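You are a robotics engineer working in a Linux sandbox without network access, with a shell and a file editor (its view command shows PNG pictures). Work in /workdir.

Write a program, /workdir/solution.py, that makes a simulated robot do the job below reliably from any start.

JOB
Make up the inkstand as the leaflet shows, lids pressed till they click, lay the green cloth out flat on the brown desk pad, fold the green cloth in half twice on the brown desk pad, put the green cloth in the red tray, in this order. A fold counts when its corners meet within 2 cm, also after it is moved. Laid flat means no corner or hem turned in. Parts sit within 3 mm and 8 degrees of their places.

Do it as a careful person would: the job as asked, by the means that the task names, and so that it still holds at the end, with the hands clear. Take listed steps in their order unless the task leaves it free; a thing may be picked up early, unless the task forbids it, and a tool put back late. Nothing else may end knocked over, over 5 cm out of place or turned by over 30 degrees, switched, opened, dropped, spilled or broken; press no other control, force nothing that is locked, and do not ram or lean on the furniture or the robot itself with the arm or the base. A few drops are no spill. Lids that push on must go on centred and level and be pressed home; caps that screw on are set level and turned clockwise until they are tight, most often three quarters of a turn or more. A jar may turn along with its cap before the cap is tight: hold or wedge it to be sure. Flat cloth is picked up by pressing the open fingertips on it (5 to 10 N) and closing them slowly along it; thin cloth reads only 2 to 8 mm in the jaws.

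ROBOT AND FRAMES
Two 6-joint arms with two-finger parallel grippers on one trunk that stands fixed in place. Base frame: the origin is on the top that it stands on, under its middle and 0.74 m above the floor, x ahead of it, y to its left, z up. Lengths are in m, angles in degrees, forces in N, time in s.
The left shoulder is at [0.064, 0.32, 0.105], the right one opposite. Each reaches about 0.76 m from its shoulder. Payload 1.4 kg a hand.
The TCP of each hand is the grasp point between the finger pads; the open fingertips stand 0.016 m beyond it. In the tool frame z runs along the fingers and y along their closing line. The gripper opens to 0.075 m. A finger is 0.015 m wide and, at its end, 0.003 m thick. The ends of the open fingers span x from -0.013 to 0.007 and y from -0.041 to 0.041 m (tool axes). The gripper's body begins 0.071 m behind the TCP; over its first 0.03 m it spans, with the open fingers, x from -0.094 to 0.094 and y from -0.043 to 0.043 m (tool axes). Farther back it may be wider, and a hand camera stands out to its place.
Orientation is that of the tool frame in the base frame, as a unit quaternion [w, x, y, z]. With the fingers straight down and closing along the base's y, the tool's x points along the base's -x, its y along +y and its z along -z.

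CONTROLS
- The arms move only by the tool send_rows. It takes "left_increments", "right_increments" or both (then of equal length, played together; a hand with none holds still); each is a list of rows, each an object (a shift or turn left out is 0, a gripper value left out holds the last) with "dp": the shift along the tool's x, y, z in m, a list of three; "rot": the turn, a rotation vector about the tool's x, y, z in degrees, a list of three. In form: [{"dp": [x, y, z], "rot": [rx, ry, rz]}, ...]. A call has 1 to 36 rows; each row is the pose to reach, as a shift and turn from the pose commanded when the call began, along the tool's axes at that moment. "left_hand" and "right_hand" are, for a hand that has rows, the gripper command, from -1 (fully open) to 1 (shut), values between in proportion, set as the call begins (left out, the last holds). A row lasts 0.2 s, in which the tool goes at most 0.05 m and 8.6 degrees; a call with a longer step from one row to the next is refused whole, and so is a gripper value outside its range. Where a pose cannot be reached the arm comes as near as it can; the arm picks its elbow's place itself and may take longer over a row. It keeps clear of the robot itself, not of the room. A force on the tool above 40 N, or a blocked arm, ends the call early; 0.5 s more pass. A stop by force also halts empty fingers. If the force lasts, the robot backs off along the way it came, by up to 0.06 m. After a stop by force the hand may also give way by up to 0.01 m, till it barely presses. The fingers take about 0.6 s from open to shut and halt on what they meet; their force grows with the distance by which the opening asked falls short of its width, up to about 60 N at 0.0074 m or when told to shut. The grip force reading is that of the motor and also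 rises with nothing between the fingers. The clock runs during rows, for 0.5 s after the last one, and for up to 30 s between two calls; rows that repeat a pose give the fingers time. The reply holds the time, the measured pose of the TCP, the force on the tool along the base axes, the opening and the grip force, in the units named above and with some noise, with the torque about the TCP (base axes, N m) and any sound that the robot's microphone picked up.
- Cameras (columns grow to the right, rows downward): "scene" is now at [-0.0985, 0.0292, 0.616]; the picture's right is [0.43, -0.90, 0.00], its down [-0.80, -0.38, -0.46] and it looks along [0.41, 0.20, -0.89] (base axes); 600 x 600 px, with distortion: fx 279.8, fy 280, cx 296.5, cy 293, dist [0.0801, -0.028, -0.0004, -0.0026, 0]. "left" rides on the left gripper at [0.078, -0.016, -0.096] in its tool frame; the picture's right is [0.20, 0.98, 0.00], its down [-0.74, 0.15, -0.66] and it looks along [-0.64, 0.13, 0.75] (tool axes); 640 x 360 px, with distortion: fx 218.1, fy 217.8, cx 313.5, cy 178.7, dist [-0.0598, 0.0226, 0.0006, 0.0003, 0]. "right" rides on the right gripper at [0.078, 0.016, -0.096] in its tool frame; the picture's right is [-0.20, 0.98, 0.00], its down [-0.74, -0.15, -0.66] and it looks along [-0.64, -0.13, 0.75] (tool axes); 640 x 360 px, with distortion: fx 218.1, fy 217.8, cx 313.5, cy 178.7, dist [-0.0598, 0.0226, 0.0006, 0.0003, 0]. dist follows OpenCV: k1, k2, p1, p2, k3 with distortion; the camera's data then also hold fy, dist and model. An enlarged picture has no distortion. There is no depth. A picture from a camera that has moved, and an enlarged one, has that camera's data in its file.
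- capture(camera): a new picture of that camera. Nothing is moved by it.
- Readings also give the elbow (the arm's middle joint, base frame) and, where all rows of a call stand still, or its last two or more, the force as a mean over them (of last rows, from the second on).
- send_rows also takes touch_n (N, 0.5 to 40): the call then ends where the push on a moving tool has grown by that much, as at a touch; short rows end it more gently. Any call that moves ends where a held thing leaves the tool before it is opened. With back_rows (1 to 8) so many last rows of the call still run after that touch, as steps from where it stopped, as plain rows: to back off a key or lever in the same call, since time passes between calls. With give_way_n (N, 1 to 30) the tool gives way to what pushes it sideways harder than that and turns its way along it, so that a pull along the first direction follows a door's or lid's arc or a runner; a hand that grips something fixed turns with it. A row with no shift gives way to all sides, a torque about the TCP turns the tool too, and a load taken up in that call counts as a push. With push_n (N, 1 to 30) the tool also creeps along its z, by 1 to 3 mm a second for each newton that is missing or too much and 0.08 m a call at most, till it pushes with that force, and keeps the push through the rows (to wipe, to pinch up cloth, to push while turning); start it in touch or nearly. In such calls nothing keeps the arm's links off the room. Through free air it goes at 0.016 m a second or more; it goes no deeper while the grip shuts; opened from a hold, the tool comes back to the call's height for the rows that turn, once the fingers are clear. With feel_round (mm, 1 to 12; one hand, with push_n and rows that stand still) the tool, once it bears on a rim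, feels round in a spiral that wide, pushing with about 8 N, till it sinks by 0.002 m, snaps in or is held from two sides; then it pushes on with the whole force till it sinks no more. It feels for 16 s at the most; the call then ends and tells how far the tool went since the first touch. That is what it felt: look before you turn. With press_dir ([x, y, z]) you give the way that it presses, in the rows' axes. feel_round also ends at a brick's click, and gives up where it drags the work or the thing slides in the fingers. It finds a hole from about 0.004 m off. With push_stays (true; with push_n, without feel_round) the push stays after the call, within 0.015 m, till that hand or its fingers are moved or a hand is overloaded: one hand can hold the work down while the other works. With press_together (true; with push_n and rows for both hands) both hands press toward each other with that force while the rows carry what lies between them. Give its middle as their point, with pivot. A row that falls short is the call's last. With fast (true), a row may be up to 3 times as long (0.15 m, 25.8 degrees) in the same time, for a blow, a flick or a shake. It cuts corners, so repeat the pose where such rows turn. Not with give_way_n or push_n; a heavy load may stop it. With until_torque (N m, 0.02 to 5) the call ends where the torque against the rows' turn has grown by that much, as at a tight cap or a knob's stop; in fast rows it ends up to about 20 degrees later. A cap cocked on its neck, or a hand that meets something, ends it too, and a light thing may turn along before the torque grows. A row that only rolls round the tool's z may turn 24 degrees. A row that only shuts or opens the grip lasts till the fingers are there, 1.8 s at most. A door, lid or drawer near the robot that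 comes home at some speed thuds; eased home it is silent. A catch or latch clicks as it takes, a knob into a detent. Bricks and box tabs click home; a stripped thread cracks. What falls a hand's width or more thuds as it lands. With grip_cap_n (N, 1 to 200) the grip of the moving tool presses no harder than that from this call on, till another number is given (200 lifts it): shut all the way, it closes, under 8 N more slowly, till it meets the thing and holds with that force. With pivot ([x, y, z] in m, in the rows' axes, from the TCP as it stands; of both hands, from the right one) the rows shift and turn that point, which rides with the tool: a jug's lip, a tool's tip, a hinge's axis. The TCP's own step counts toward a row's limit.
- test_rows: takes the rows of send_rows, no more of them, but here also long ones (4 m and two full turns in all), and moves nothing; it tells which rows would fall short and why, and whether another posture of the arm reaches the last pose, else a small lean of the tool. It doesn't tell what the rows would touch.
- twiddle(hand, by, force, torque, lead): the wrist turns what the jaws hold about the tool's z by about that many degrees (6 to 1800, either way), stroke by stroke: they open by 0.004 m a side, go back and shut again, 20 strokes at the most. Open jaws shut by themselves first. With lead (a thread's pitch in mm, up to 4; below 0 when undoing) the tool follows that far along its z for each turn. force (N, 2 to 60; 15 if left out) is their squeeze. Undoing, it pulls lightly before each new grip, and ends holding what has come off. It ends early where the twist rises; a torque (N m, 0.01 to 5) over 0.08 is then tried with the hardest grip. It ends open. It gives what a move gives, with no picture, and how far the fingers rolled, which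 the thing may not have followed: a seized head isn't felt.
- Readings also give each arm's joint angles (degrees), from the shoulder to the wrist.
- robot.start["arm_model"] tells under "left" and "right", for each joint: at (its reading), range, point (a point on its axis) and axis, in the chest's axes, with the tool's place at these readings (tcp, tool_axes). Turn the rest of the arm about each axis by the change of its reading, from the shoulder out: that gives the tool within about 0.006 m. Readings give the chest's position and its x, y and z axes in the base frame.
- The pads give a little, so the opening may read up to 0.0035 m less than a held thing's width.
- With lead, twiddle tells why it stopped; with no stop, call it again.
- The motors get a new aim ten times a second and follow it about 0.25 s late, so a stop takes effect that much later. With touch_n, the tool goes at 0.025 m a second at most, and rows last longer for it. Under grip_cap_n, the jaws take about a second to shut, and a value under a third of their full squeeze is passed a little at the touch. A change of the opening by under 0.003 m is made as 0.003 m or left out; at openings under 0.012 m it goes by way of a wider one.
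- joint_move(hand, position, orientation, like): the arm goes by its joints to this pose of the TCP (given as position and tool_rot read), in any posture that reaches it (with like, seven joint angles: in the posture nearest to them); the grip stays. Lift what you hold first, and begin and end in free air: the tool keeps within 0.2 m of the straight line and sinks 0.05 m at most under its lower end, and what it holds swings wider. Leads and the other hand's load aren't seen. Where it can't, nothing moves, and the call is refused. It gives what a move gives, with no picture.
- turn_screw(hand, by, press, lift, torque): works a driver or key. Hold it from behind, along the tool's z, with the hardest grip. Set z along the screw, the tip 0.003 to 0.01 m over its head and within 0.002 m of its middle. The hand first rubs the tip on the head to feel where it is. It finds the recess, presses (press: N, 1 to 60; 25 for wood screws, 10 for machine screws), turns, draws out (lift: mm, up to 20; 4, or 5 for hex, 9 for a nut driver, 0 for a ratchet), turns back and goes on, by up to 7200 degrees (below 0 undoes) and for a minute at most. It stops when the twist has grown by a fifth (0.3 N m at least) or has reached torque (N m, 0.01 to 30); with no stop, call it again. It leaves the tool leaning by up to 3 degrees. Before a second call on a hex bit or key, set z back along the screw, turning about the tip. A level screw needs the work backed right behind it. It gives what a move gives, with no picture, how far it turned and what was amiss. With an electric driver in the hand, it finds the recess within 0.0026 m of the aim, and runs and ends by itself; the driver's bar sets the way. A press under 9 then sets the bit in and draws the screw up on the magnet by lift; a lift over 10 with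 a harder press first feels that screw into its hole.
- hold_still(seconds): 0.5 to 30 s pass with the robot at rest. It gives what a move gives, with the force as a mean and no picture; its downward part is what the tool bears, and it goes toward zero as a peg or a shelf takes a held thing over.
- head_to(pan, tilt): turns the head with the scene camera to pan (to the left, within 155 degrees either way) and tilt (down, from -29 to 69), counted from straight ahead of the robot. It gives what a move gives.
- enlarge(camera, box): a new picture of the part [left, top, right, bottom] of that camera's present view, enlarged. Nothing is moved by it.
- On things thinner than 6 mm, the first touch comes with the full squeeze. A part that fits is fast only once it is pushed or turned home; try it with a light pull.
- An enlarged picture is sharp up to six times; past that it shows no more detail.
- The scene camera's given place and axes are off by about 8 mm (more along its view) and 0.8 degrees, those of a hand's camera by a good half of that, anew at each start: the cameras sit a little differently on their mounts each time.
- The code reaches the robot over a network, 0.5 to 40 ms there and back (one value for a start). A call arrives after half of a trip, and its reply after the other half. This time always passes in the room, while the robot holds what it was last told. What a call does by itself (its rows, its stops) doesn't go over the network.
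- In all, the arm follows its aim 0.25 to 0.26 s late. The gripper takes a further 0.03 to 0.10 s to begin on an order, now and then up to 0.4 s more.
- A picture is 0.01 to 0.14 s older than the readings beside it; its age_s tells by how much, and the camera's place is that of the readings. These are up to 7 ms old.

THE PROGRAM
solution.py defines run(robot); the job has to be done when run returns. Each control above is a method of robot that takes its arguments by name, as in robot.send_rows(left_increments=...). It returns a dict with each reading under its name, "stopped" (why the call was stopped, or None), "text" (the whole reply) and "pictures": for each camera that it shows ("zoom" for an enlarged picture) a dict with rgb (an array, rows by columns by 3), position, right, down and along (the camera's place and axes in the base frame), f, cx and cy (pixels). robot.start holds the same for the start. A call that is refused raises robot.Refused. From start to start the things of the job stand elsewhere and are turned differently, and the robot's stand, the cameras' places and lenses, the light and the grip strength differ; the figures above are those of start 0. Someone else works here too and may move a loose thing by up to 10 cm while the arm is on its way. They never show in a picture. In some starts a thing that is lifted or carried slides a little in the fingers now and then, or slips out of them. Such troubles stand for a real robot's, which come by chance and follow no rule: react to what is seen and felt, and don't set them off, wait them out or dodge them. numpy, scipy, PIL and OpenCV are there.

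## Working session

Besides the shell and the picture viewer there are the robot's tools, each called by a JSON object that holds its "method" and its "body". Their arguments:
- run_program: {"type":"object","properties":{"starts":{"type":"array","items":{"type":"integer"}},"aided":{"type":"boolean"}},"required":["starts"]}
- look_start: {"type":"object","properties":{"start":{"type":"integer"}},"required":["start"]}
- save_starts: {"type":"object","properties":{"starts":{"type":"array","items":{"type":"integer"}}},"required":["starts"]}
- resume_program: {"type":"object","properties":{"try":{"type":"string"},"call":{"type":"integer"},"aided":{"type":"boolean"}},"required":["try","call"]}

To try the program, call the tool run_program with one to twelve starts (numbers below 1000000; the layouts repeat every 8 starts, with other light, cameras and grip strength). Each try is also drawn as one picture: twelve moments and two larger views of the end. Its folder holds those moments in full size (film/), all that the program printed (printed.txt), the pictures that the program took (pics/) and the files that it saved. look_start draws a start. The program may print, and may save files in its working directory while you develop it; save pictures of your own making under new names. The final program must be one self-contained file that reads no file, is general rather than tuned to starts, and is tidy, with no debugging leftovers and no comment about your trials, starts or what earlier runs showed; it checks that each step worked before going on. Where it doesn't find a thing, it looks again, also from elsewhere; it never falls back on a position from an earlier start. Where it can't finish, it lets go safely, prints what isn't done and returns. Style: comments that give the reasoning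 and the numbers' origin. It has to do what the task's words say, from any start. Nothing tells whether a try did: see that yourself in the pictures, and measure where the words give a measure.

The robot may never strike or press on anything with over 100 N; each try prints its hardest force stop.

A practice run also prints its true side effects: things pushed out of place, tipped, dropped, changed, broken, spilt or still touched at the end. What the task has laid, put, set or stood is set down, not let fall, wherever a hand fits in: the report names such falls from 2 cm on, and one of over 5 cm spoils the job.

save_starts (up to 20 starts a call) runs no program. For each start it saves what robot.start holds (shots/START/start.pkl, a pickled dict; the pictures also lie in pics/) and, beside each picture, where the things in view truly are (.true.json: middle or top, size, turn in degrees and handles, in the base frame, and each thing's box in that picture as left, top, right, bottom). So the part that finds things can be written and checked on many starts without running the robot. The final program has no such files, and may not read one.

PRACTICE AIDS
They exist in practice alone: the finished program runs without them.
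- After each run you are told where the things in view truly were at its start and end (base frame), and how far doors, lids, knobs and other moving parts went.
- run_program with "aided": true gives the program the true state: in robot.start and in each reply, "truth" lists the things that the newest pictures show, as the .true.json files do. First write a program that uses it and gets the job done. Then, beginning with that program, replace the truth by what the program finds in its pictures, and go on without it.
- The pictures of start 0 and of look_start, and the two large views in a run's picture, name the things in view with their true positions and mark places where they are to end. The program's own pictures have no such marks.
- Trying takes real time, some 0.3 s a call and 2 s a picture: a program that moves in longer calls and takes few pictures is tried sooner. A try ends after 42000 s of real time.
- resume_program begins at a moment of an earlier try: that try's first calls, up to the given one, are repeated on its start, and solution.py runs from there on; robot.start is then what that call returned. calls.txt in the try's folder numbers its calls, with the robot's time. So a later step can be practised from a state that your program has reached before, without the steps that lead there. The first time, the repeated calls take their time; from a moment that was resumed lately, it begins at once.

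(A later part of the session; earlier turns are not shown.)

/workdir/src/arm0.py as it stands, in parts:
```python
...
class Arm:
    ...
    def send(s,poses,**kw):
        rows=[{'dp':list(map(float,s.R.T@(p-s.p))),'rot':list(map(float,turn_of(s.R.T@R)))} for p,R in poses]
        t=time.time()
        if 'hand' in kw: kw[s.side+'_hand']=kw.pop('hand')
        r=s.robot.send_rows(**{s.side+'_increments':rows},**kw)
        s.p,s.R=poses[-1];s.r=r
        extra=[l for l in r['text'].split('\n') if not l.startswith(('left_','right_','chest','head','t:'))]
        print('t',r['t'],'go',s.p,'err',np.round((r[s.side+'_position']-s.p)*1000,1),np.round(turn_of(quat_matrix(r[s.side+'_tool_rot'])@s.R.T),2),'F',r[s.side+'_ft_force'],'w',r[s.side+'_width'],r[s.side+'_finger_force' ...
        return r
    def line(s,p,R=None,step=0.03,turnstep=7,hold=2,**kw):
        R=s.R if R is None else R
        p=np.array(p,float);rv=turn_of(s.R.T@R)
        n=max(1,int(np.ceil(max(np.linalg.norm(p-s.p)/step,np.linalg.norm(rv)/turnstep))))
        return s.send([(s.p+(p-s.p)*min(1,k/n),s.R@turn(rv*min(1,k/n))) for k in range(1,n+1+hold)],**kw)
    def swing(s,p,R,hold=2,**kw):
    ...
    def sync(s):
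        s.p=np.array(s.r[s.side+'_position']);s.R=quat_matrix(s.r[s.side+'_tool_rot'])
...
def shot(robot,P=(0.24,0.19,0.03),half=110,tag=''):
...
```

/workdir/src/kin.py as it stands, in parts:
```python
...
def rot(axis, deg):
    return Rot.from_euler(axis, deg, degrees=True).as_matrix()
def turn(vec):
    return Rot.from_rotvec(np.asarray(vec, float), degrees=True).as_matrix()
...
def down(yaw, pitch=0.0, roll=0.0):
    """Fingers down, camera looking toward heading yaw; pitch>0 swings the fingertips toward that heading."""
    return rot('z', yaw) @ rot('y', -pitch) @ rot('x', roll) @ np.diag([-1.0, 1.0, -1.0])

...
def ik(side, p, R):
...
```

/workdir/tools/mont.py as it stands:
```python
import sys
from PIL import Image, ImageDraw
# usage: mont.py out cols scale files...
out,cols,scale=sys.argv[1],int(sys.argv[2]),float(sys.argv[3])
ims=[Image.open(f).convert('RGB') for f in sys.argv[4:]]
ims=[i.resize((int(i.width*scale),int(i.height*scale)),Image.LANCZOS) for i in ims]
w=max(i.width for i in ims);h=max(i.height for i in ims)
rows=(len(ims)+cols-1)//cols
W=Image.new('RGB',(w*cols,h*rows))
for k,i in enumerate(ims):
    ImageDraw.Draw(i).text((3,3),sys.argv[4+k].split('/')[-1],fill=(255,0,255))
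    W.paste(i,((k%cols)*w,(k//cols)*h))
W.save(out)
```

{"method": "run_program", "body": {"starts": [0], "aided": true}}

```text
start 0: the program crashed; ended at 16 s after 16 calls; force stops 0; side effects: none; picture: runs/006_start0/film.png
truly, at the start (base frame, m): inkstand base middle [0.11, 0.538, 0.015], turned 94.0 degrees; inkwell middle [0.278, 0.631, 0.027], turned 97.0 degrees; pen socket middle [0.375, 0.525, 0.022], turned 92.0 degrees; desk pen middle [0.355, 0.474, 0.066], turned 92.0 degrees; inkwell middle [0.35, 0.634, 0.027], turned 88.0 degrees; pen socket middle [0.259, 0.522, 0.022], turned 92.0 degrees; desk pen middle [0.283, 0.471, 0.066], turned 92.0 degrees; sand shaker middle [0.317, 0.524, 0.028], turned 92.0 degrees; inkwell lid middle [0.351, 0.574, 0.015], turned 92.0 degrees; inkwell lid middle [0.279, 0.571, 0.015], turned 92.0 degrees; green cloth middle [0.185, 0.217, 0.025], its own corners [[0.276, 0.157, 0.006], [0.256, 0.236, 0.001], [0.128, 0.3, 0.001], [0.152, 0.144, 0.001]], 18% lying open; brown desk pad top [0.2, 0.215, 0.0], turned 90.0 degrees; red tray inside top [0.235, -0.137, 0.005], turned 90.0 degrees; inkstand leaflet middle [-0.139, 0.569, 0.133], turned 78.0 degrees; red tray middle [0.235, -0.137, 0.011], turned 90.0 degrees; inkstand parts tray middle [0.316, 0.558, 0.019], turned 92.0 degrees
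truly, at the end (base frame, m): inkstand base middle [0.11, 0.538, 0.015], turned 94.0 degrees; inkwell middle [0.278, 0.631, 0.027], turned 97.0 degrees; pen socket middle [0.375, 0.525, 0.022], turned 92.0 degrees; desk pen middle [0.355, 0.474, 0.066], turned 92.0 degrees; inkwell middle [0.35, 0.634, 0.027], turned 88.0 degrees; pen socket middle [0.259, 0.522, 0.022], turned 92.0 degrees; desk pen middle [0.283, 0.471, 0.066], turned 92.0 degrees; sand shaker middle [0.317, 0.524, 0.028], turned 92.0 degrees; inkwell lid middle [0.351, 0.574, 0.015], turned 92.0 degrees; inkwell lid middle [0.279, 0.571, 0.015], turned 92.0 degrees; green cloth middle [0.185, 0.217, 0.024], its own corners [[0.284, 0.17, 0.002], [0.257, 0.237, 0.001], [0.128, 0.299, 0.001], [0.151, 0.143, 0.001]], 18% lying open; brown desk pad top [0.2, 0.215, 0.0], turned 90.0 degrees; red tray inside top [0.235, -0.137, 0.005], turned 90.0 degrees; inkstand leaflet middle [-0.139, 0.569, 0.133], turned 78.0 degrees; inkstand parts tray middle [0.316, 0.558, 0.019], turned 92.0 degrees
 F [1.5, 3.5, 0.1] w 0.038 0.1 None ["right joints allow a turn about the tool's z of: [120.0, -120.0]"] 2.5
t 7.0 go [ 0.268  0.165 -0.005] err [-0.4  1.3 53.8] [-0.14  0.13  0.02] F [-0.9, -1.4, -1.7] w 0.038 0.1 stopped in row 2 (right hand): the force on the tool changed by as much as was asked; the commanded pose now lies on the row's line, as far along as the tool got ["right joints allow a turn about the tool's z of: [120.0, -120.0]", "stopped in row 2 (right hand): the force on the tool changed by as much as was asked; the commanded pose now lies on the row's line, as far along as the tool got"] 2.0
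t 8.1 go [0.2676 0.1663 0.0488] err [ 1.9  2.  -6.4] [-0.13  0.05 -0.1 ] F [-1.6, -3.7, -0.6] w 0.038 0.1 None ["right joints allow a turn about the tool's z of: [120.0, -120.0]"] 2.5
t 10.2 go [0.2695 0.1683 0.0424] err [  3.2   7.  -16.5] [-0.06  0.09  0.01] F [-3.1, -5.4, 0.7] w 0.0 45.9 None ["right joints allow a turn about the tool's z of: [120.0, -120.0]"] 5.6
t 11.8 go [0.268 0.165 0.1  ] err [-0.2  0.2 -3.7] [-0.02 -0.01  0.09] F [0.3, -0.1, -2.9] w 0.0 45.7 None ["right joints allow a turn about the tool's z of: [120.0, -120.0]"] 2.7
   CLOTH  [[0.284, 0.17, 0.002], [0.257, 0.237, 0.001], [0.128, 0.299, 0.001], [0.151, 0.143, 0.001]] 0.18 0.093 []
t 14.1 go [0.25 0.17 0.3 ] err [-1.2 -0.7  2.5] [ 0.14 -0.33 -0.07] F [-1.8, -5.7, -4.6] w 0.0 46.5 None ["right joints allow a turn about the tool's z of: [110.0, -120.0]"] 1.8
   CLOTH  [[0.284, 0.17, 0.002], [0.257, 0.237, 0.001], [0.128, 0.299, 0.001], [0.151, 0.143, 0.001]] 0.18 0.093 []
t 16.2 go [0.25 0.17 0.48] err [-1. -3.  4.] [ 0.37 -0.14 -0.09] F [-0.7, -1.5, -2.2] w 0.0 45.8 None ["right joints allow a turn about the tool's z of: [110.0, -110.0]"] 1.7
   CLOTH  [[0.284, 0.17, 0.002], [0.257, 0.237, 0.001], [0.128, 0.299, 0.001], [0.151, 0.143, 0.001]] 0.18 0.093 []
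Traceback (most recent call last):
  File "solution.py", line 120, in run
    L.swing([0.3,0.45,0.22],down(-80,40,30))
    ~~~~~~~^^^^^^^^^^^^^^^^^^^^^^^^^^^^^^^^^
  File "solution.py", line 80, in swing
    assert margin(s.side,p,R)>0,(margin(s.side,p,R),ik(s.side,p,R))
           ^^^^^^^^^^^^^^^^^^^^
AssertionError: (-3.8213919301969383, array([ -52.6146,   -4.1999,   93.1896,   91.7822,   41.5654, -121.8214]))
```

```bash
cd /workdir && python3 - <<'EOF'
s=open('src/arm0.py').read()
s=s.replace("if not l.startswith(('left_','right_','chest','head','t:'))]","if not l.startswith(('left_','right_','chest','head','t:','left joints allow','right joints allow'))]").replace("r['stopped'],extra,","extra,")
open('src/arm0.py','w').write(s)
EOF
cat > src/exp.py <<'EOF'
def run(robot):
    L=Arm(robot,'left');R=Arm(robot,'right')
    R.swing([0.33,0.10,0.12],down(65,25),hand=0.0)
    R.line([0.33,0.10,0.04])
    for z in np.arange(0.036,-0.02,-0.004):
        r=R.line([0.33,0.10,z])
        if r['stopped'] or r['right_ft_force'][2]>20: break
    R.sync()
    robot.capture(camera='right')
    R.line([0.33,0.10,0.04])
    R.send([(R.p,R.R)]*15,push_n=7);R.sync()
    R.line([0.33,0.10,0.04])
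    R.line([0.33,0.10,0.12])
    R.swing([0.35,-0.2,0.15],down(20,20))
    L.swing([0.2,0.55,0.2],down(20,25))
    L.swing([0.33,0.33,0.2],down(0,25))
    L.line([0.33,0.33,0.04],down(0,0),hand=0.0)
    for z in np.arange(0.036,-0.02,-0.004):
        r=L.line([0.33,0.33,z])
        if r['stopped'] or r['left_ft_force'][2]>20: break
    robot.capture(camera='left')
    L.line([0.33,0.33,0.04])
    L.line([0.33,0.33,0.0],touch_n=5);L.sync()
    L.line([0.33,0.33,0.04])
    L.send([(L.p,L.R)]*15,push_n=7);L.sync()
    L.line([0.33,0.33,0.04])
    for k in range(1,6): L.line([0.33+0.0005*k,0.33,0.04])
    for k in range(1,6): L.line([0.3325,0.33+0.0005*k,0.04])
EOF
cd src; cat kin.py arm0.py exp.py > ../solution.py
```

```text
(no output)
```

{"method": "run_program", "body": {"starts": [0], "aided": true}}

```text
start 0: the program ran to its end; ended at 60 s after 43 calls; force stops 0; side effects: none; picture: runs/007_start0/film.png
truly, at the start (base frame, m): inkstand base middle [0.11, 0.538, 0.015], turned 94.0 degrees; inkwell middle [0.278, 0.631, 0.027], turned 97.0 degrees; pen socket middle [0.375, 0.525, 0.022], turned 92.0 degrees; desk pen middle [0.355, 0.474, 0.066], turned 92.0 degrees; inkwell middle [0.35, 0.634, 0.027], turned 88.0 degrees; pen socket middle [0.259, 0.522, 0.022], turned 92.0 degrees; desk pen middle [0.283, 0.471, 0.066], turned 92.0 degrees; sand shaker middle [0.317, 0.524, 0.028], turned 92.0 degrees; inkwell lid middle [0.351, 0.574, 0.015], turned 92.0 degrees; inkwell lid middle [0.279, 0.571, 0.015], turned 92.0 degrees; green cloth middle [0.185, 0.217, 0.025], its own corners [[0.276, 0.157, 0.006], [0.256, 0.236, 0.001], [0.128, 0.3, 0.001], [0.152, 0.144, 0.001]], 18% lying open; brown desk pad top [0.2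, 0.215, 0.0], turned 90.0 degrees; red tray inside top [0.235, -0.137, 0.005], turned 90.0 degrees; inkstand leaflet middle [-0.139, 0.569, 0.133], turned 78.0 degrees; red tray middle [0.235, -0.137, 0.011], turned 90.0 degrees; inkstand parts tray middle [0.316, 0.558, 0.019], turned 92.0 degrees
truly, at the end (base frame, m): inkstand base middle [0.11, 0.538, 0.015], turned 94.0 degrees; inkwell middle [0.278, 0.631, 0.027], turned 97.0 degrees; pen socket middle [0.375, 0.525, 0.022], turned 92.0 degrees; desk pen middle [0.355, 0.474, 0.066], turned 92.0 degrees; inkwell middle [0.35, 0.634, 0.027], turned 88.0 degrees; desk pen middle [0.283, 0.471, 0.066], turned 92.0 degrees; sand shaker middle [0.317, 0.524, 0.028], turned 92.0 degrees; inkwell lid middle [0.351, 0.574, 0.015], turned 92.0 degrees; green cloth middle [0.185, 0.217, 0.025], its own corners [[0.276, 0.157, 0.006], [0.256, 0.236, 0.001], [0.128, 0.3, 0.001], [0.152, 0.144, 0.001]], 18% lying open; brown desk pad top [0.2, 0.215, 0.0], turned 90.0 degrees; red tray inside top [0.235, -0.137, 0.005], turned 90.0 degrees; red tray middle [0.235, -0.137, 0.011], turned 90.0 degrees; inkstand parts tray middle [0.316, 0.558, 0.019], turned 92.0 degrees
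.34] F [-0.6, 1.8, 1.4] w 0.038 0.1 [] 0.7
t 34.4 go [0.33  0.33  0.028] err [-0.4  0.3  0.8] [-0.23  0.11 -0.34] F [-1.0, -0.4, 0.7] w 0.038 0.0 [] 0.7
t 35.5 go [0.33  0.33  0.024] err [0.  0.2 0.5] [-0.23 -0.11 -0.46] F [0.1, 0.6, 0.9] w 0.038 0.1 [] 0.7
t 36.7 go [0.33 0.33 0.02] err [-0.4  0.   1.4] [-0.23 -0.11 -0.46] F [-0.3, 0.8, 1.3] w 0.038 0.0 [] 0.7
t 37.8 go [0.33  0.33  0.016] err [0.2 0.2 0.6] [-0.23 -0.11 -0.46] F [0.1, 1.0, 0.8] w 0.038 0.0 [] 0.9
t 38.9 go [0.33  0.33  0.012] err [-0.1  0.2  3.7] [-0.23  0.   -0.46] F [4.1, 1.5, 10.6] w 0.038 0.0 [] 0.8
t 40.0 go [0.33  0.33  0.008] err [-0.5  0.3  6.9] [-0.23 -0.11 -0.46] F [1.1, 1.8, 21.2] w 0.038 0.1 [] 0.8
t 41.3 go [0.33 0.33 0.04] err [ 0.3 -0.7 -0.8] [-0.23  0.   -0.46] F [0.2, 0.2, -1.9] w 0.038 0.1 [] 0.9
t 43.2 go [0.33 0.33 0.  ] err [-0.3 -0.3 16.4] [-0.23  0.   -0.34] F [-2.9, 0.4, 1.0] w 0.038 0.1 ["stopped in row 2 (left hand): the force on the tool changed by as much as was asked; the commanded pose now lies on the row's line, as far along as the tool got"] 1.2
t 44.4 go [0.33 0.33 0.04] err [ 0.3 -0.1 -1.5] [-0.   -0.11  0.11] F [0.5, -0.1, -2.0] w 0.038 0.1 [] 1.0
t 47.9 go [0.33 0.33 0.04] err [  0.   -0.2 -24.1] [-0.    0.    0.11] F [-1.3, -0.4, 7.8] w 0.038 0.1 [] 2.4
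t 49.0 go [0.33 0.33 0.04] err [-0.1 -0.5 -3.6] [0. 0. 0.] F [0.0, -0.4, -1.2] w 0.038 0.0 [] 0.7
t 50.1 go [0.3305 0.33   0.04  ] err [ 0.7 -0.4 -2.8] [-0.   -0.23  0.  ] F [-1.8, 0.0, -0.4] w 0.038 0.1 [] 0.9
t 51.2 go [0.331 0.33  0.04 ] err [ 0.2 -0.4 -2.8] [-0.   -0.23  0.  ] F [-2.3, 0.3, -0.3] w 0.038 0.1 [] 0.7
t 52.3 go [0.3315 0.33   0.04  ] err [ 0.  -0.6 -2.8] [-0.   -0.23 -0.11] F [-1.3, -0.7, -1.1] w 0.038 0.1 [] 0.7
t 53.5 go [0.332 0.33  0.04 ] err [ 0.6 -0.6 -2.6] [-0.   -0.23 -0.11] F [-1.6, 0.2, 0.6] w 0.038 0.1 [] 0.7
t 54.6 go [0.3325 0.33   0.04  ] err [ 0.1 -0.6 -2.6] [-0.   -0.23 -0.11] F [-2.9, -0.3, -1.4] w 0.038 0.2 [] 0.7
t 55.7 go [0.3325 0.3305 0.04  ] err [ 0.6 -0.7 -2.7] [-0.   -0.23  0.  ] F [-0.3, 0.0, 0.4] w 0.038 0.0 [] 1.1
t 56.8 go [0.3325 0.331  0.04  ] err [ 0.6 -0.8 -2.7] [-0.   -0.23  0.  ] F [-1.6, -1.3, -0.5] w 0.038 0.0 [] 0.8
t 57.9 go [0.3325 0.3315 0.04  ] err [ 0.6 -0.7 -2.6] [-0.   -0.23  0.12] F [-1.1, -1.3, 0.6] w 0.038 0.0 [] 0.8
t 59.0 go [0.3325 0.332  0.04  ] err [ 0.6 -1.2 -2.6] [-0.   -0.23  0.12] F [-1.1, 0.1, 0.4] w 0.038 0.1 [] 0.8
t 60.1 go [0.3325 0.3325 0.04  ] err [ 0.4 -0.5 -2.7] [-0.   -0.23  0.23] F [-0.1, -0.4, 0.5] w 0.038 0.0 [] 0.8
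```

```bash
cd /workdir && head -36 runs/007_start0/printed.txt | cut -c1-330
```

```text
t 3.7 go [0.33 0.1  0.12] err [-0.7  0.1 -0.7] [-0.17  0.28 -0.22] F [0.5, -0.5, 0.0] w 0.038 0.1 [] 2.7
t 5.2 go [0.33 0.1  0.04] err [0.2 0.9 1.2] [-0.05  0.09 -0.24] F [0.2, 0.8, 1.5] w 0.038 0.1 [] 1.1
t 6.4 go [0.33  0.1   0.036] err [0.  0.3 1.1] [-0.01  0.24 -0.21] F [0.0, 0.3, 0.6] w 0.038 0.1 [] 1.0
t 7.5 go [0.33  0.1   0.032] err [-0.1  0.2  0. ] [-0.17  0.28 -0.22] F [0.5, 1.6, 0.7] w 0.038 0.0 [] 0.8
t 8.6 go [0.33  0.1   0.028] err [-0.1  0.4  0.3] [-0.17  0.28 -0.22] F [0.7, 0.8, 1.1] w 0.038 0.1 [] 0.7
t 9.7 go [0.33  0.1   0.024] err [-0.2  0.3  0.1] [-0.17  0.28 -0.22] F [0.5, 0.4, 3.1] w 0.038 0.0 [] 0.9
t 10.8 go [0.33 0.1  0.02] err [-0.3 -0.1  3.5] [ 0.05  0.15 -0.22] F [1.4, 1.4, 7.2] w 0.038 0.0 [] 0.9
t 11.9 go [0.33  0.1   0.016] err [-0.9 -0.1  6.7] [ 0.19  0.38 -0.26] F [-0.6, 0.9, 14.0] w 0.038 0.2 [] 1.2
t 13.1 go [0.33  0.1   0.012] err [-1.7 -0.1  9.9] [ 0.5   0.27 -0.09] F [-1.0, -1.6, 17.7] w 0.038 0.0 [] 0.9
t 14.2 go [0.33  0.1   0.008] err [-1.5 -0.5 12.9] [ 0.58  0.19 -0.2 ] F [-3.0, -4.1, 23.8] w 0.038 0.1 [] 0.9
t 15.3 go [0.33 0.1  0.04] err [ -0.2   1.1 -11.7] [-0.29  0.24 -0.04] F [-2.7, -4.7, 0.7] w 0.038 0.1 [] 0.8
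t 18.8 go [0.33 0.1  0.04] err [  0.7   2.5 -17.2] [-0.7   0.38  0.15] F [-4.1, -4.0, 7.6] w 0.038 0.0 [] 2.9
t 19.9 go [0.33 0.1  0.04] err [ 1.6  1.6 -6. ] [ 0.19 -0.04 -0.03] F [0.2, -0.5, -0.8] w 0.038 0.1 [] 1.1
t 21.4 go [0.33 0.1  0.12] err [ 1.9  1.7 -4.6] [ 0.35 -0.34  0.03] F [-1.2, -2.8, -1.1] w 0.038 0.1 [] 1.0
t 24.6 go [ 0.35 -0.2   0.15] err [ 1.4  2.1 -5.6] [ 0.04 -0.35  0.  ] F [2.0, 1.4, 1.2] w 0.038 0.1 [] 2.1
t 26.5 go [0.2  0.55 0.2 ] err [-0.3  0.6 -0.8] [0.12 0.17 0.08] F [-0.1, 1.4, 2.1] w 0.0751 0.1 [] 1.4
t 29.0 go [0.33 0.33 0.2 ] err [-0.9 -0.6  0.1] [-0.04  0.18 -0.36] F [2.3, 0.3, 2.2] w 0.0751 0.0 [] 1.7
t 31.1 go [0.33 0.33 0.04] err [-0.9  0.3 -0.1] [-0.23  0.   -0.34] F [0.7, -0.4, 1.3] w 0.038 0.0 [] 1.4
t 32.2 go [0.33  0.33  0.036] err [-0.1  0.5  0.5] [-0.23  0.   -0.34] F [1.3, 0.3, 0.8] w 0.038 0.0 [] 0.9
t 33.3 go [0.33  0.33  0.032] err [-0.5  0.2  0.9] [-0.23 -0.11 -0.34] F [-0.6, 1.8, 1.4] w 0.038 0.1 [] 0.7
t 34.4 go [0.33  0.33  0.028] err [-0.4  0.3  0.8] [-0.23  0.11 -0.34] F [-1.0, -0.4, 0.7] w 0.038 0.0 [] 0.7
t 35.5 go [0.33  0.33  0.024] err [0.  0.2 0.5] [-0.23 -0.11 -0.46] F [0.1, 0.6, 0.9] w 0.038 0.1 [] 0.7
t 36.7 go [0.33 0.33 0.02] err [-0.4  0.   1.4] [-0.23 -0.11 -0.46] F [-0.3, 0.8, 1.3] w 0.038 0.0 [] 0.7
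t 37.8 go [0.33  0.33  0.016] err [0.2 0.2 0.6] [-0.23 -0.11 -0.46] F [0.1, 1.0, 0.8] w 0.038 0.0 [] 0.9
t 38.9 go [0.33  0.33  0.012] err [-0.1  0.2  3.7] [-0.23  0.   -0.46] F [4.1, 1.5, 10.6] w 0.038 0.0 [] 0.8
t 40.0 go [0.33  0.33  0.008] err [-0.5  0.3  6.9] [-0.23 -0.11 -0.46] F [1.1, 1.8, 21.2] w 0.038 0.1 [] 0.8
t 41.3 go [0.33 0.33 0.04] err [ 0.3 -0.7 -0.8] [-0.23  0.   -0.46] F [0.2, 0.2, -1.9] w 0.038 0.1 [] 0.9
t 43.2 go [0.33 0.33 0.  ] err [-0.3 -0.3 16.4] [-0.23  0.   -0.34] F [-2.9, 0.4, 1.0] w 0.038 0.1 ["stopped in row 2 (left hand): the force on the tool changed by as much as was asked; the commanded pose now lies on the row's line, as far along as the tool got"] 1.2
t 44.4 go [0.33 0.33 0.04] err [ 0.3 -0.1 -1.5] [-0.   -0.11  0.11] F [0.5, -0.1, -2.0] w 0.038 0.1 [] 1.0
t 47.9 go [0.33 0.33 0.04] err [  0.   -0.2 -24.1] [-0.    0.    0.11] F [-1.3, -0.4, 7.8] w 0.038 0.1 [] 2.4
t 49.0 go [0.33 0.33 0.04] err [-0.1 -0.5 -3.6] [0. 0. 0.] F [0.0, -0.4, -1.2] w 0.038 0.0 [] 0.7
t 50.1 go [0.3305 0.33   0.04  ] err [ 0.7 -0.4 -2.8] [-0.   -0.23  0.  ] F [-1.8, 0.0, -0.4] w 0.038 0.1 [] 0.9
t 51.2 go [0.331 0.33  0.04 ] err [ 0.2 -0.4 -2.8] [-0.   -0.23  0.  ] F [-2.3, 0.3, -0.3] w 0.038 0.1 [] 0.7
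t 52.3 go [0.3315 0.33   0.04  ] err [ 0.  -0.6 -2.8] [-0.   -0.23 -0.11] F [-1.3, -0.7, -1.1] w 0.038 0.1 [] 0.7
t 53.5 go [0.332 0.33  0.04 ] err [ 0.6 -0.6 -2.6] [-0.   -0.23 -0.11] F [-1.6, 0.2, 0.6] w 0.038 0.1 [] 0.7
t 54.6 go [0.3325 0.33   0.04  ] err [ 0.1 -0.6 -2.6] [-0.   -0.23 -0.11] F [-2.9, -0.3, -1.4] w 0.038 0.2 [] 0.7
```

```bash
cd /workdir
cat >> src/arm0.py <<'EOF'
def pinch(A,n=8,f=7):
    d=list(map(float,A.R.T@[0,0,-1]))
    A.send([(A.p,A.R)]*n,push_n=f,press_dir=d);A.sync()
    A.send([(A.p,A.R)]*6,push_n=f,press_dir=d,hand=1.0);A.sync()
EOF
cat > src/exp.py <<'EOF'
def run(robot):
    L=Arm(robot,'left');R=Arm(robot,'right')
    R.swing([0.27,0.165,0.12],down(65,25),hand=0.0)
    R.line([0.268,0.160,0.035])
    pinch(R)
    robot.capture(camera='right')
    R.line([0.268,0.165,0.1]);R.sync()
    shot(robot)
    R.swing([0.25,0.17,0.30],down(65,65))
    shot(robot,(0.24,0.19,0.15),150)
    R.swing([0.25,0.17,0.48],down(65,95))
    shot(robot,(0.24,0.19,0.25),150)
    L.swing([0.2,0.55,0.2],down(20,25))
    L.swing([0.3,0.45,0.2],down(-60,40,20))
    robot.capture(camera='left')
EOF
cd src; python3 -c "
from kin import *
print(ik('left',[0.3,0.45,0.2],down(-60,40,20)))"; cat kin.py arm0.py exp.py > ../solution.py
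```

```text
[-48.73658306  -8.86887375 100.04144271  78.60034825  47.00960543
 -97.35580203]
```

{"method": "run_program", "body": {"starts": [0], "aided": true}}

```text
start 0: the program ran to its end; ended at 21 s after 15 calls; force stops 0; side effects: none; picture: runs/008_start0/film.png
truly, at the start (base frame, m): inkstand base middle [0.11, 0.538, 0.015], turned 94.0 degrees; inkwell middle [0.278, 0.631, 0.027], turned 97.0 degrees; pen socket middle [0.375, 0.525, 0.022], turned 92.0 degrees; desk pen middle [0.355, 0.474, 0.066], turned 92.0 degrees; inkwell middle [0.35, 0.634, 0.027], turned 88.0 degrees; pen socket middle [0.259, 0.522, 0.022], turned 92.0 degrees; desk pen middle [0.283, 0.471, 0.066], turned 92.0 degrees; sand shaker middle [0.317, 0.524, 0.028], turned 92.0 degrees; inkwell lid middle [0.351, 0.574, 0.015], turned 92.0 degrees; inkwell lid middle [0.279, 0.571, 0.015], turned 92.0 degrees; green cloth middle [0.185, 0.217, 0.025], its own corners [[0.276, 0.157, 0.006], [0.256, 0.236, 0.001], [0.128, 0.3, 0.001], [0.152, 0.144, 0.001]], 18% lying open; brown desk pad top [0.2, 0.215, 0.0], turned 90.0 degrees; red tray inside top [0.235, -0.137, 0.005], turned 90.0 degrees; inkstand leaflet middle [-0.139, 0.569, 0.133], turned 78.0 degrees; red tray middle [0.235, -0.137, 0.011], turned 90.0 degrees; inkstand parts tray middle [0.316, 0.558, 0.019], turned 92.0 degrees
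truly, at the end (base frame, m): inkstand base middle [0.11, 0.538, 0.015], turned 94.0 degrees; inkwell middle [0.278, 0.631, 0.027], turned 97.0 degrees; pen socket middle [0.375, 0.525, 0.022], turned 92.0 degrees; desk pen middle [0.355, 0.474, 0.066], turned 92.0 degrees; inkwell middle [0.35, 0.634, 0.027], turned 88.0 degrees; pen socket middle [0.259, 0.522, 0.022], turned 92.0 degrees; desk pen middle [0.283, 0.471, 0.066], turned 92.0 degrees; sand shaker middle [0.317, 0.524, 0.028], turned 92.0 degrees; inkwell lid middle [0.351, 0.574, 0.015], turned 92.0 degrees; inkwell lid middle [0.279, 0.571, 0.015], turned 92.0 degrees; green cloth middle [0.185, 0.217, 0.024], its own corners [[0.283, 0.172, 0.001], [0.256, 0.237, 0.001], [0.128, 0.299, 0.001], [0.151, 0.143, 0.001]], 18% lying open; brown desk pad top [0.2, 0.215, 0.0], turned 90.0 degrees; red tray inside top [0.235, -0.137, 0.005], turned 90.0 degrees; inkstand parts tray middle [0.316, 0.558, 0.019], turned 92.0 degrees
t 4.5 go [0.27  0.165 0.12 ] err [-0.7  1.   0.8] [-0.03  0.17  0.1 ] F [3.1, 5.1, 1.7] w 0.038 0.1 [] 3.2
t 6.1 go [0.268 0.16  0.035] err [-0.4  1.1  0. ] [-0.28  0.2  -0.14] F [1.2, 2.9, 1.0] w 0.038 0.1 [] 2.8
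t 8.2 go [0.268 0.16  0.035] err [-0.7  0.7 -9.8] [ 0.06  0.13 -0.16] F [1.2, 1.8, 7.1] w 0.038 0.1 [] 5.7
t 10.1 go [0.2673 0.1607 0.0252] err [-0.8  1.2 -0.3] [0.44 0.51 0.31] F [0.6, 2.4, 8.8] w 0.0 46.2 [] 4.9
t 11.6 go [0.268 0.165 0.1  ] err [ 1.1  0.5 -4.3] [-0.13 -0.21 -0.06] F [-2.8, -5.2, -1.0] w 0.0 45.9 [] 2.0
   CLOTH  [[0.283, 0.172, 0.001], [0.256, 0.237, 0.001], [0.128, 0.299, 0.001], [0.151, 0.143, 0.001]] 0.18 0.093 []
t 14.0 go [0.25 0.17 0.3 ] err [-1.3  0.8 -1.9] [-0.68 -0.33  0.21] F [-0.8, -1.8, -1.7] w 0.0 46.0 [] 1.7
   CLOTH  [[0.283, 0.172, 0.001], [0.256, 0.237, 0.001], [0.128, 0.299, 0.001], [0.151, 0.143, 0.001]] 0.18 0.093 []
t 16.1 go [0.25 0.17 0.48] err [-2.3  2.6 -3.3] [-0.89 -0.27 -0.17] F [0.2, -1.1, -2.1] w 0.0 46.2 [] 1.5
   CLOTH  [[0.283, 0.172, 0.001], [0.256, 0.237, 0.001], [0.128, 0.299, 0.001], [0.151, 0.143, 0.001]] 0.18 0.093 []
t 18.0 go [0.2  0.55 0.2 ] err [-0.5 -0.6  0.5] [-0.01  0.26  0.06] F [0.8, 3.1, 1.7] w 0.0751 0.0 [] 1.5
t 21.1 go [0.3  0.45 0.2 ] err [-0.1  0.5 -0.3] [ 0.02 -0.08  0.21] F [-1.1, -1.8, -3.2] w 0.0751 0.1 [] 2.6
```

```bash
cd /workdir && cat > tools/last.sh <<'EOF'
#!/bin/bash
# montage of the newest run's own pictures: last.sh cols scale [pattern]
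d=$(ls -d /workdir/runs/* | sort | tail -1)
python3 /workdir/tools/mont.py /workdir/pics/m.png $1 $2 $(ls $d/pics/*.png | grep -v /000_ | grep -E "${3:-zoom|left|right}")
echo $d
EOF
chmod +x tools/last.sh; tools/last.sh 3 0.8
```

```text
/workdir/runs/008_start0
```

View /workdir/pics/m.png

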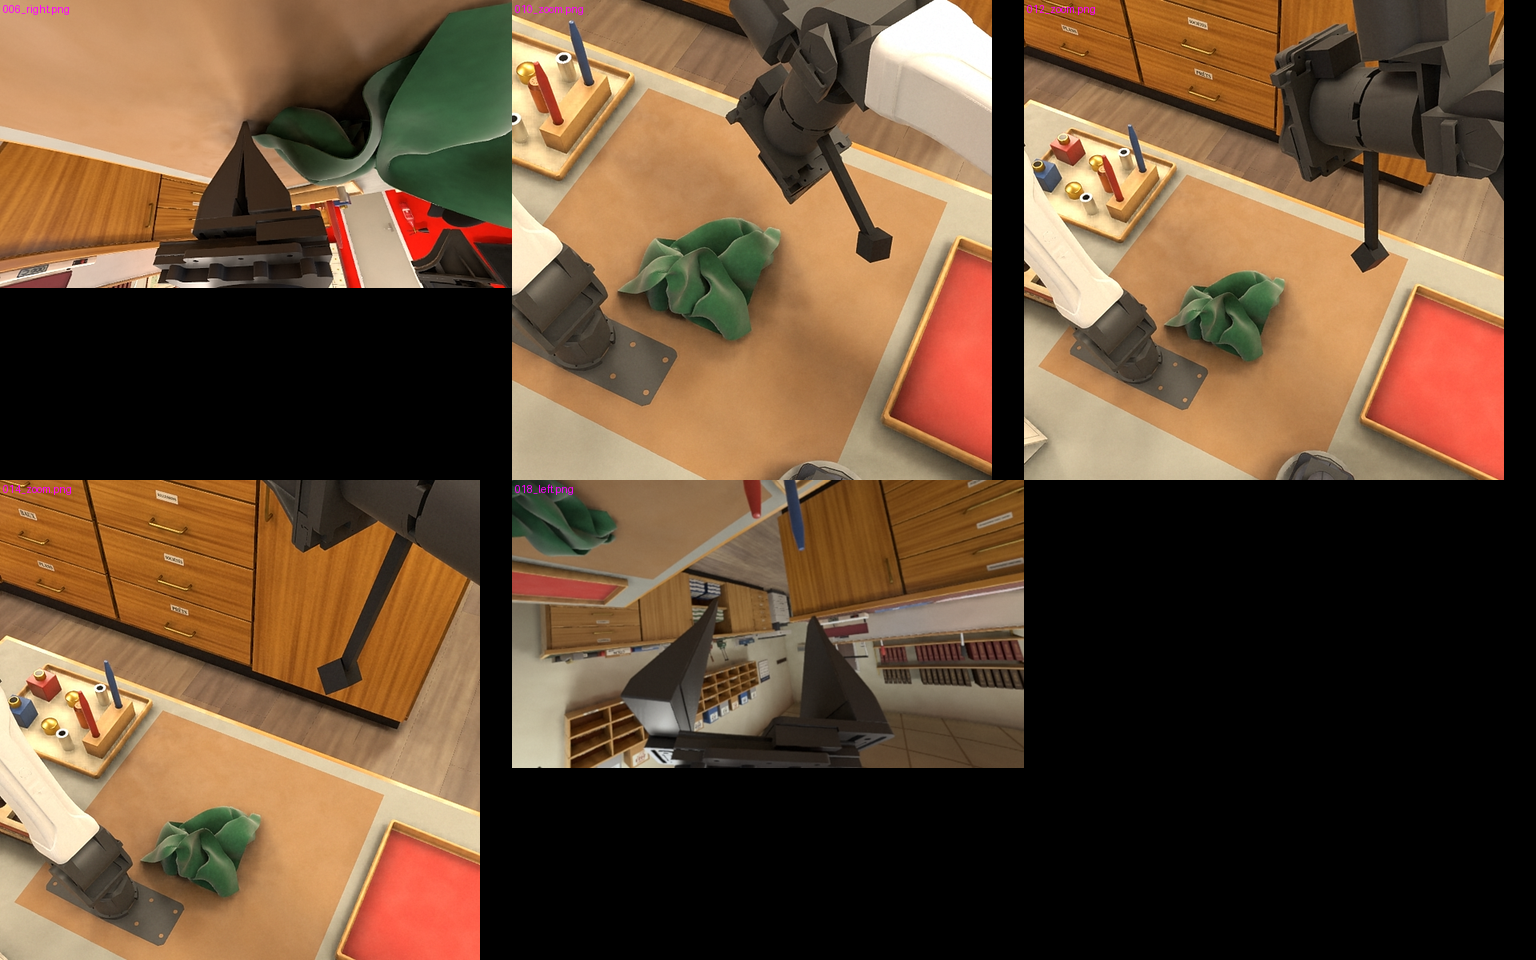

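```bash
cd /workdir && cat > tools/truecam.py <<'EOF'
import sys,json,pickle,numpy as np
sys.path.insert(0,'/workdir/src')
from kin import *
from scipy.optimize import least_squares
np.set_printoptions(precision=2,suppress=True,linewidth=200)
def camR(c):
    M=np.array([c['right'],c['down'],c['along']]).T
    u,_,v=np.linalg.svd(M);return u@v
def project(c,R,p,P):
    d=(P-p)@R;x=d[:,0]/d[:,2];y=d[:,1]/d[:,2]
    if 'dist' in c:
        k1,k2,p1,p2,k3=c['dist'];r2=x*x+y*y;s=1+k1*r2+k2*r2*r2
        x,y=x*s+2*p1*x*y+p2*(r2+2*x*x),y*s+p1*(r2+2*y*y)+2*p2*x*y
    return np.stack([c['cx']+c['f']*x,c['cy']+c.get('fy',c['f'])*y],1)
def obb(t):
    s=np.array(t['size'])/2;z0,z1=t['foot_top_z']
    return np.array([rot('z',t['yaw'])@[a*s[0],b*s[1],0]+[t['centre'][0],t['centre'][1],z] for a in(-1,1) for b in(-1,1) for z in(z0,z1)])
def fit(c,things,W,H):
    R0=camR(c);p0=np.array(c['position'])
    T=[t for t in things if 'box' in t and 'foot_top_z' in t and t['box'][0]>0 and t['box'][1]>0 and t['box'][2]<W and t['box'][3]<H]
    if len(T)<3: return None
    def res(x):
        o=[]
        for t in T:
            u=project(c,turn(x[:3])@R0,p0+x[3:]/1000,obb(t))
            o+=list(np.r_[u.min(0),u.max(0)]-t['box'])
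        return np.array(o)
    s=least_squares(res,np.zeros(6),loss='soft_l1')
    return s.x,s.fun,len(T)
if __name__=='__main__':
  for s in range(16):
    d=pickle.load(open(f'/workdir/shots/{s}/start.pkl','rb'))
    for cam in('scene','left'):
        c=d['pictures'][cam];H,W=c['rgb'].shape[:2]
        o=fit(c,json.load(open(f'/workdir/shots/{s}/pics/000_{cam}.true.json'))['things'],W,H)
        if o: print(s,cam,o[0],'rms %.2f'%o[1].std(),o[2],end='   |  ')
    print()
EOF
python3 tools/truecam.py
```

```text
0 scene [  1.21  -1.33   1.45  -8.58 -31.34 -15.72] rms 6.16 12   |  0 left [  5.7    0.72   3.31 -12.76 -15.4   14.91] rms 12.11 6   |  
1 scene [  0.96  -0.26   0.02 -13.    -7.93  -8.86] rms 4.98 12   |  1 left [  4.49   0.02   1.39  -2.78 -12.56   7.34] rms 22.04 8   |  
2 scene [  1.27  -1.21   0.34 -16.1  -36.   -14.48] rms 5.54 12   |  2 left [  1.83  -1.68  -0.55 -12.22 -13.8   11.34] rms 10.14 9   |  
3 scene [  0.87  -1.5    1.16 -14.99 -17.01  -1.16] rms 9.19 8   |  3 left [  6.71   1.18  -0.18 -25.95  -1.22  26.27] rms 2.67 8   |  
4 scene [  1.73  -1.2    0.21 -17.77 -19.63  -6.34] rms 4.54 12   |  4 left [  1.6    2.81   0.52  -1.59 -19.97   8.74] rms 10.92 8   |  
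5 scene [  0.91  -2.43   0.67 -15.09 -30.73   7.08] rms 7.81 11   |  5 left [  3.48   2.51   1.73  -0.7  -19.62  29.43] rms 8.80 9   |  
6 scene [  1.63  -1.03   0.7   -3.64 -22.16 -24.19] rms 5.15 12   |  6 left [  1.81   5.81   0.41  14.86 -27.37  21.56] rms 6.34 9   |  
7 scene [  1.88  -1.05   1.09  -3.73 -20.88 -13.12] rms 5.27 12   |  7 left [ 2.93  0.52 -0.16 -4.67 -9.31 18.05] rms 12.90 7   |  
8 scene [  2.01  -1.85   1.38  -9.86 -22.65 -22.16] rms 4.24 12   |  8 left [ 5.25  1.47  3.63 -6.09 -6.39 12.37] rms 17.98 6   |  
9 scene [  1.69  -1.69  -0.15 -16.53 -23.78 -17.85] rms 4.62 12   |  9 left [  3.29   0.29   0.84  -5.42 -16.37   4.09] rms 13.37 8   |  
10 scene [  0.82  -1.32   1.   -20.05 -27.64  -3.94] rms 5.86 12   |  10 left [  1.34  -1.36  -0.53 -12.23 -13.4    5.12] rms 12.27 9   |  
11 scene [  1.37  -0.69  -0.22 -11.14 -20.43  22.05] rms 8.17 8   |  11 left [  7.42   1.     0.08 -11.27  -0.81  16.3 ] rms 2.69 8   |  
12 scene [  0.56  -1.89   0.72  -9.89 -18.05 -14.45] rms 4.53 12   |  12 left [  2.83   5.41   0.76   3.89 -27.46  23.99] rms 12.69 7   |  
13 scene [  1.27  -1.5    0.84 -11.12 -23.33 -10.46] rms 8.61 11   |  13 left [  3.14   1.44   2.35   0.09 -24.96  10.78] rms 8.73 9   |  
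14 scene [  0.23  -0.91   1.1  -13.57 -19.49  -7.07] rms 5.88 12   |  14 left [  2.43   6.57   1.51  15.88 -28.17  25.74] rms 8.12 9   |  
15 scene [  1.64  -1.04   0.12 -13.75 -27.27  -3.44] rms 4.91 12   |  15 left [  2.94   0.57  -0.57   3.27 -10.42   5.96] rms 18.06 7   |  
```

```bash
cd /workdir && python3 -c "
from PIL import Image
import pickle
W=Image.new('RGB',(640*3,360*4))
for k,s in enumerate(range(1,13)):
    d=pickle.load(open(f'/workdir/shots/{s}/start.pkl','rb'))
    W.paste(Image.fromarray(d['pictures']['left']['rgb']),((k%3)*640,(k//3)*360))
    c=d['pictures']['left'];print(s,c['f'],c['cx'],c['cy'],c['dist'], d['pictures']['scene']['cx'],d['pictures']['scene']['dist'])
W.save('/workdir/pics/m.png')
"
```

```text
1 218.1 313.5 178.7 [-0.0598  0.0226  0.0006  0.0003  0.    ] 296.5 [ 0.0801 -0.028  -0.0004 -0.0026  0.    ]
2 218.1 313.5 178.7 [-0.0598  0.0226  0.0006  0.0003  0.    ] 296.5 [ 0.0801 -0.028  -0.0004 -0.0026  0.    ]
3 218.1 313.5 178.7 [-0.0598  0.0226  0.0006  0.0003  0.    ] 296.5 [ 0.0801 -0.028  -0.0004 -0.0026  0.    ]
4 218.1 313.5 178.7 [-0.0598  0.0226  0.0006  0.0003  0.    ] 296.5 [ 0.0801 -0.028  -0.0004 -0.0026  0.    ]
5 218.1 313.5 178.7 [-0.0598  0.0226  0.0006  0.0003  0.    ] 296.5 [ 0.0801 -0.028  -0.0004 -0.0026  0.    ]
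6 218.1 313.5 178.7 [-0.0598  0.0226  0.0006  0.0003  0.    ] 296.5 [ 0.0801 -0.028  -0.0004 -0.0026  0.    ]
7 218.1 313.5 178.7 [-0.0598  0.0226  0.0006  0.0003  0.    ] 296.5 [ 0.0801 -0.028  -0.0004 -0.0026  0.    ]
8 218.1 313.5 178.7 [-0.0598  0.0226  0.0006  0.0003  0.    ] 296.5 [ 0.0801 -0.028  -0.0004 -0.0026  0.    ]
9 218.1 313.5 178.7 [-0.0598  0.0226  0.0006  0.0003  0.    ] 296.5 [ 0.0801 -0.028  -0.0004 -0.0026  0.    ]
10 218.1 313.5 178.7 [-0.0598  0.0226  0.0006  0.0003  0.    ] 296.5 [ 0.0801 -0.028  -0.0004 -0.0026  0.    ]
11 218.1 313.5 178.7 [-0.0598  0.0226  0.0006  0.0003  0.    ] 296.5 [ 0.0801 -0.028  -0.0004 -0.0026  0.    ]
12 218.1 313.5 178.7 [-0.0598  0.0226  0.0006  0.0003  0.    ] 296.5 [ 0.0801 -0.028  -0.0004 -0.0026  0.    ]
```

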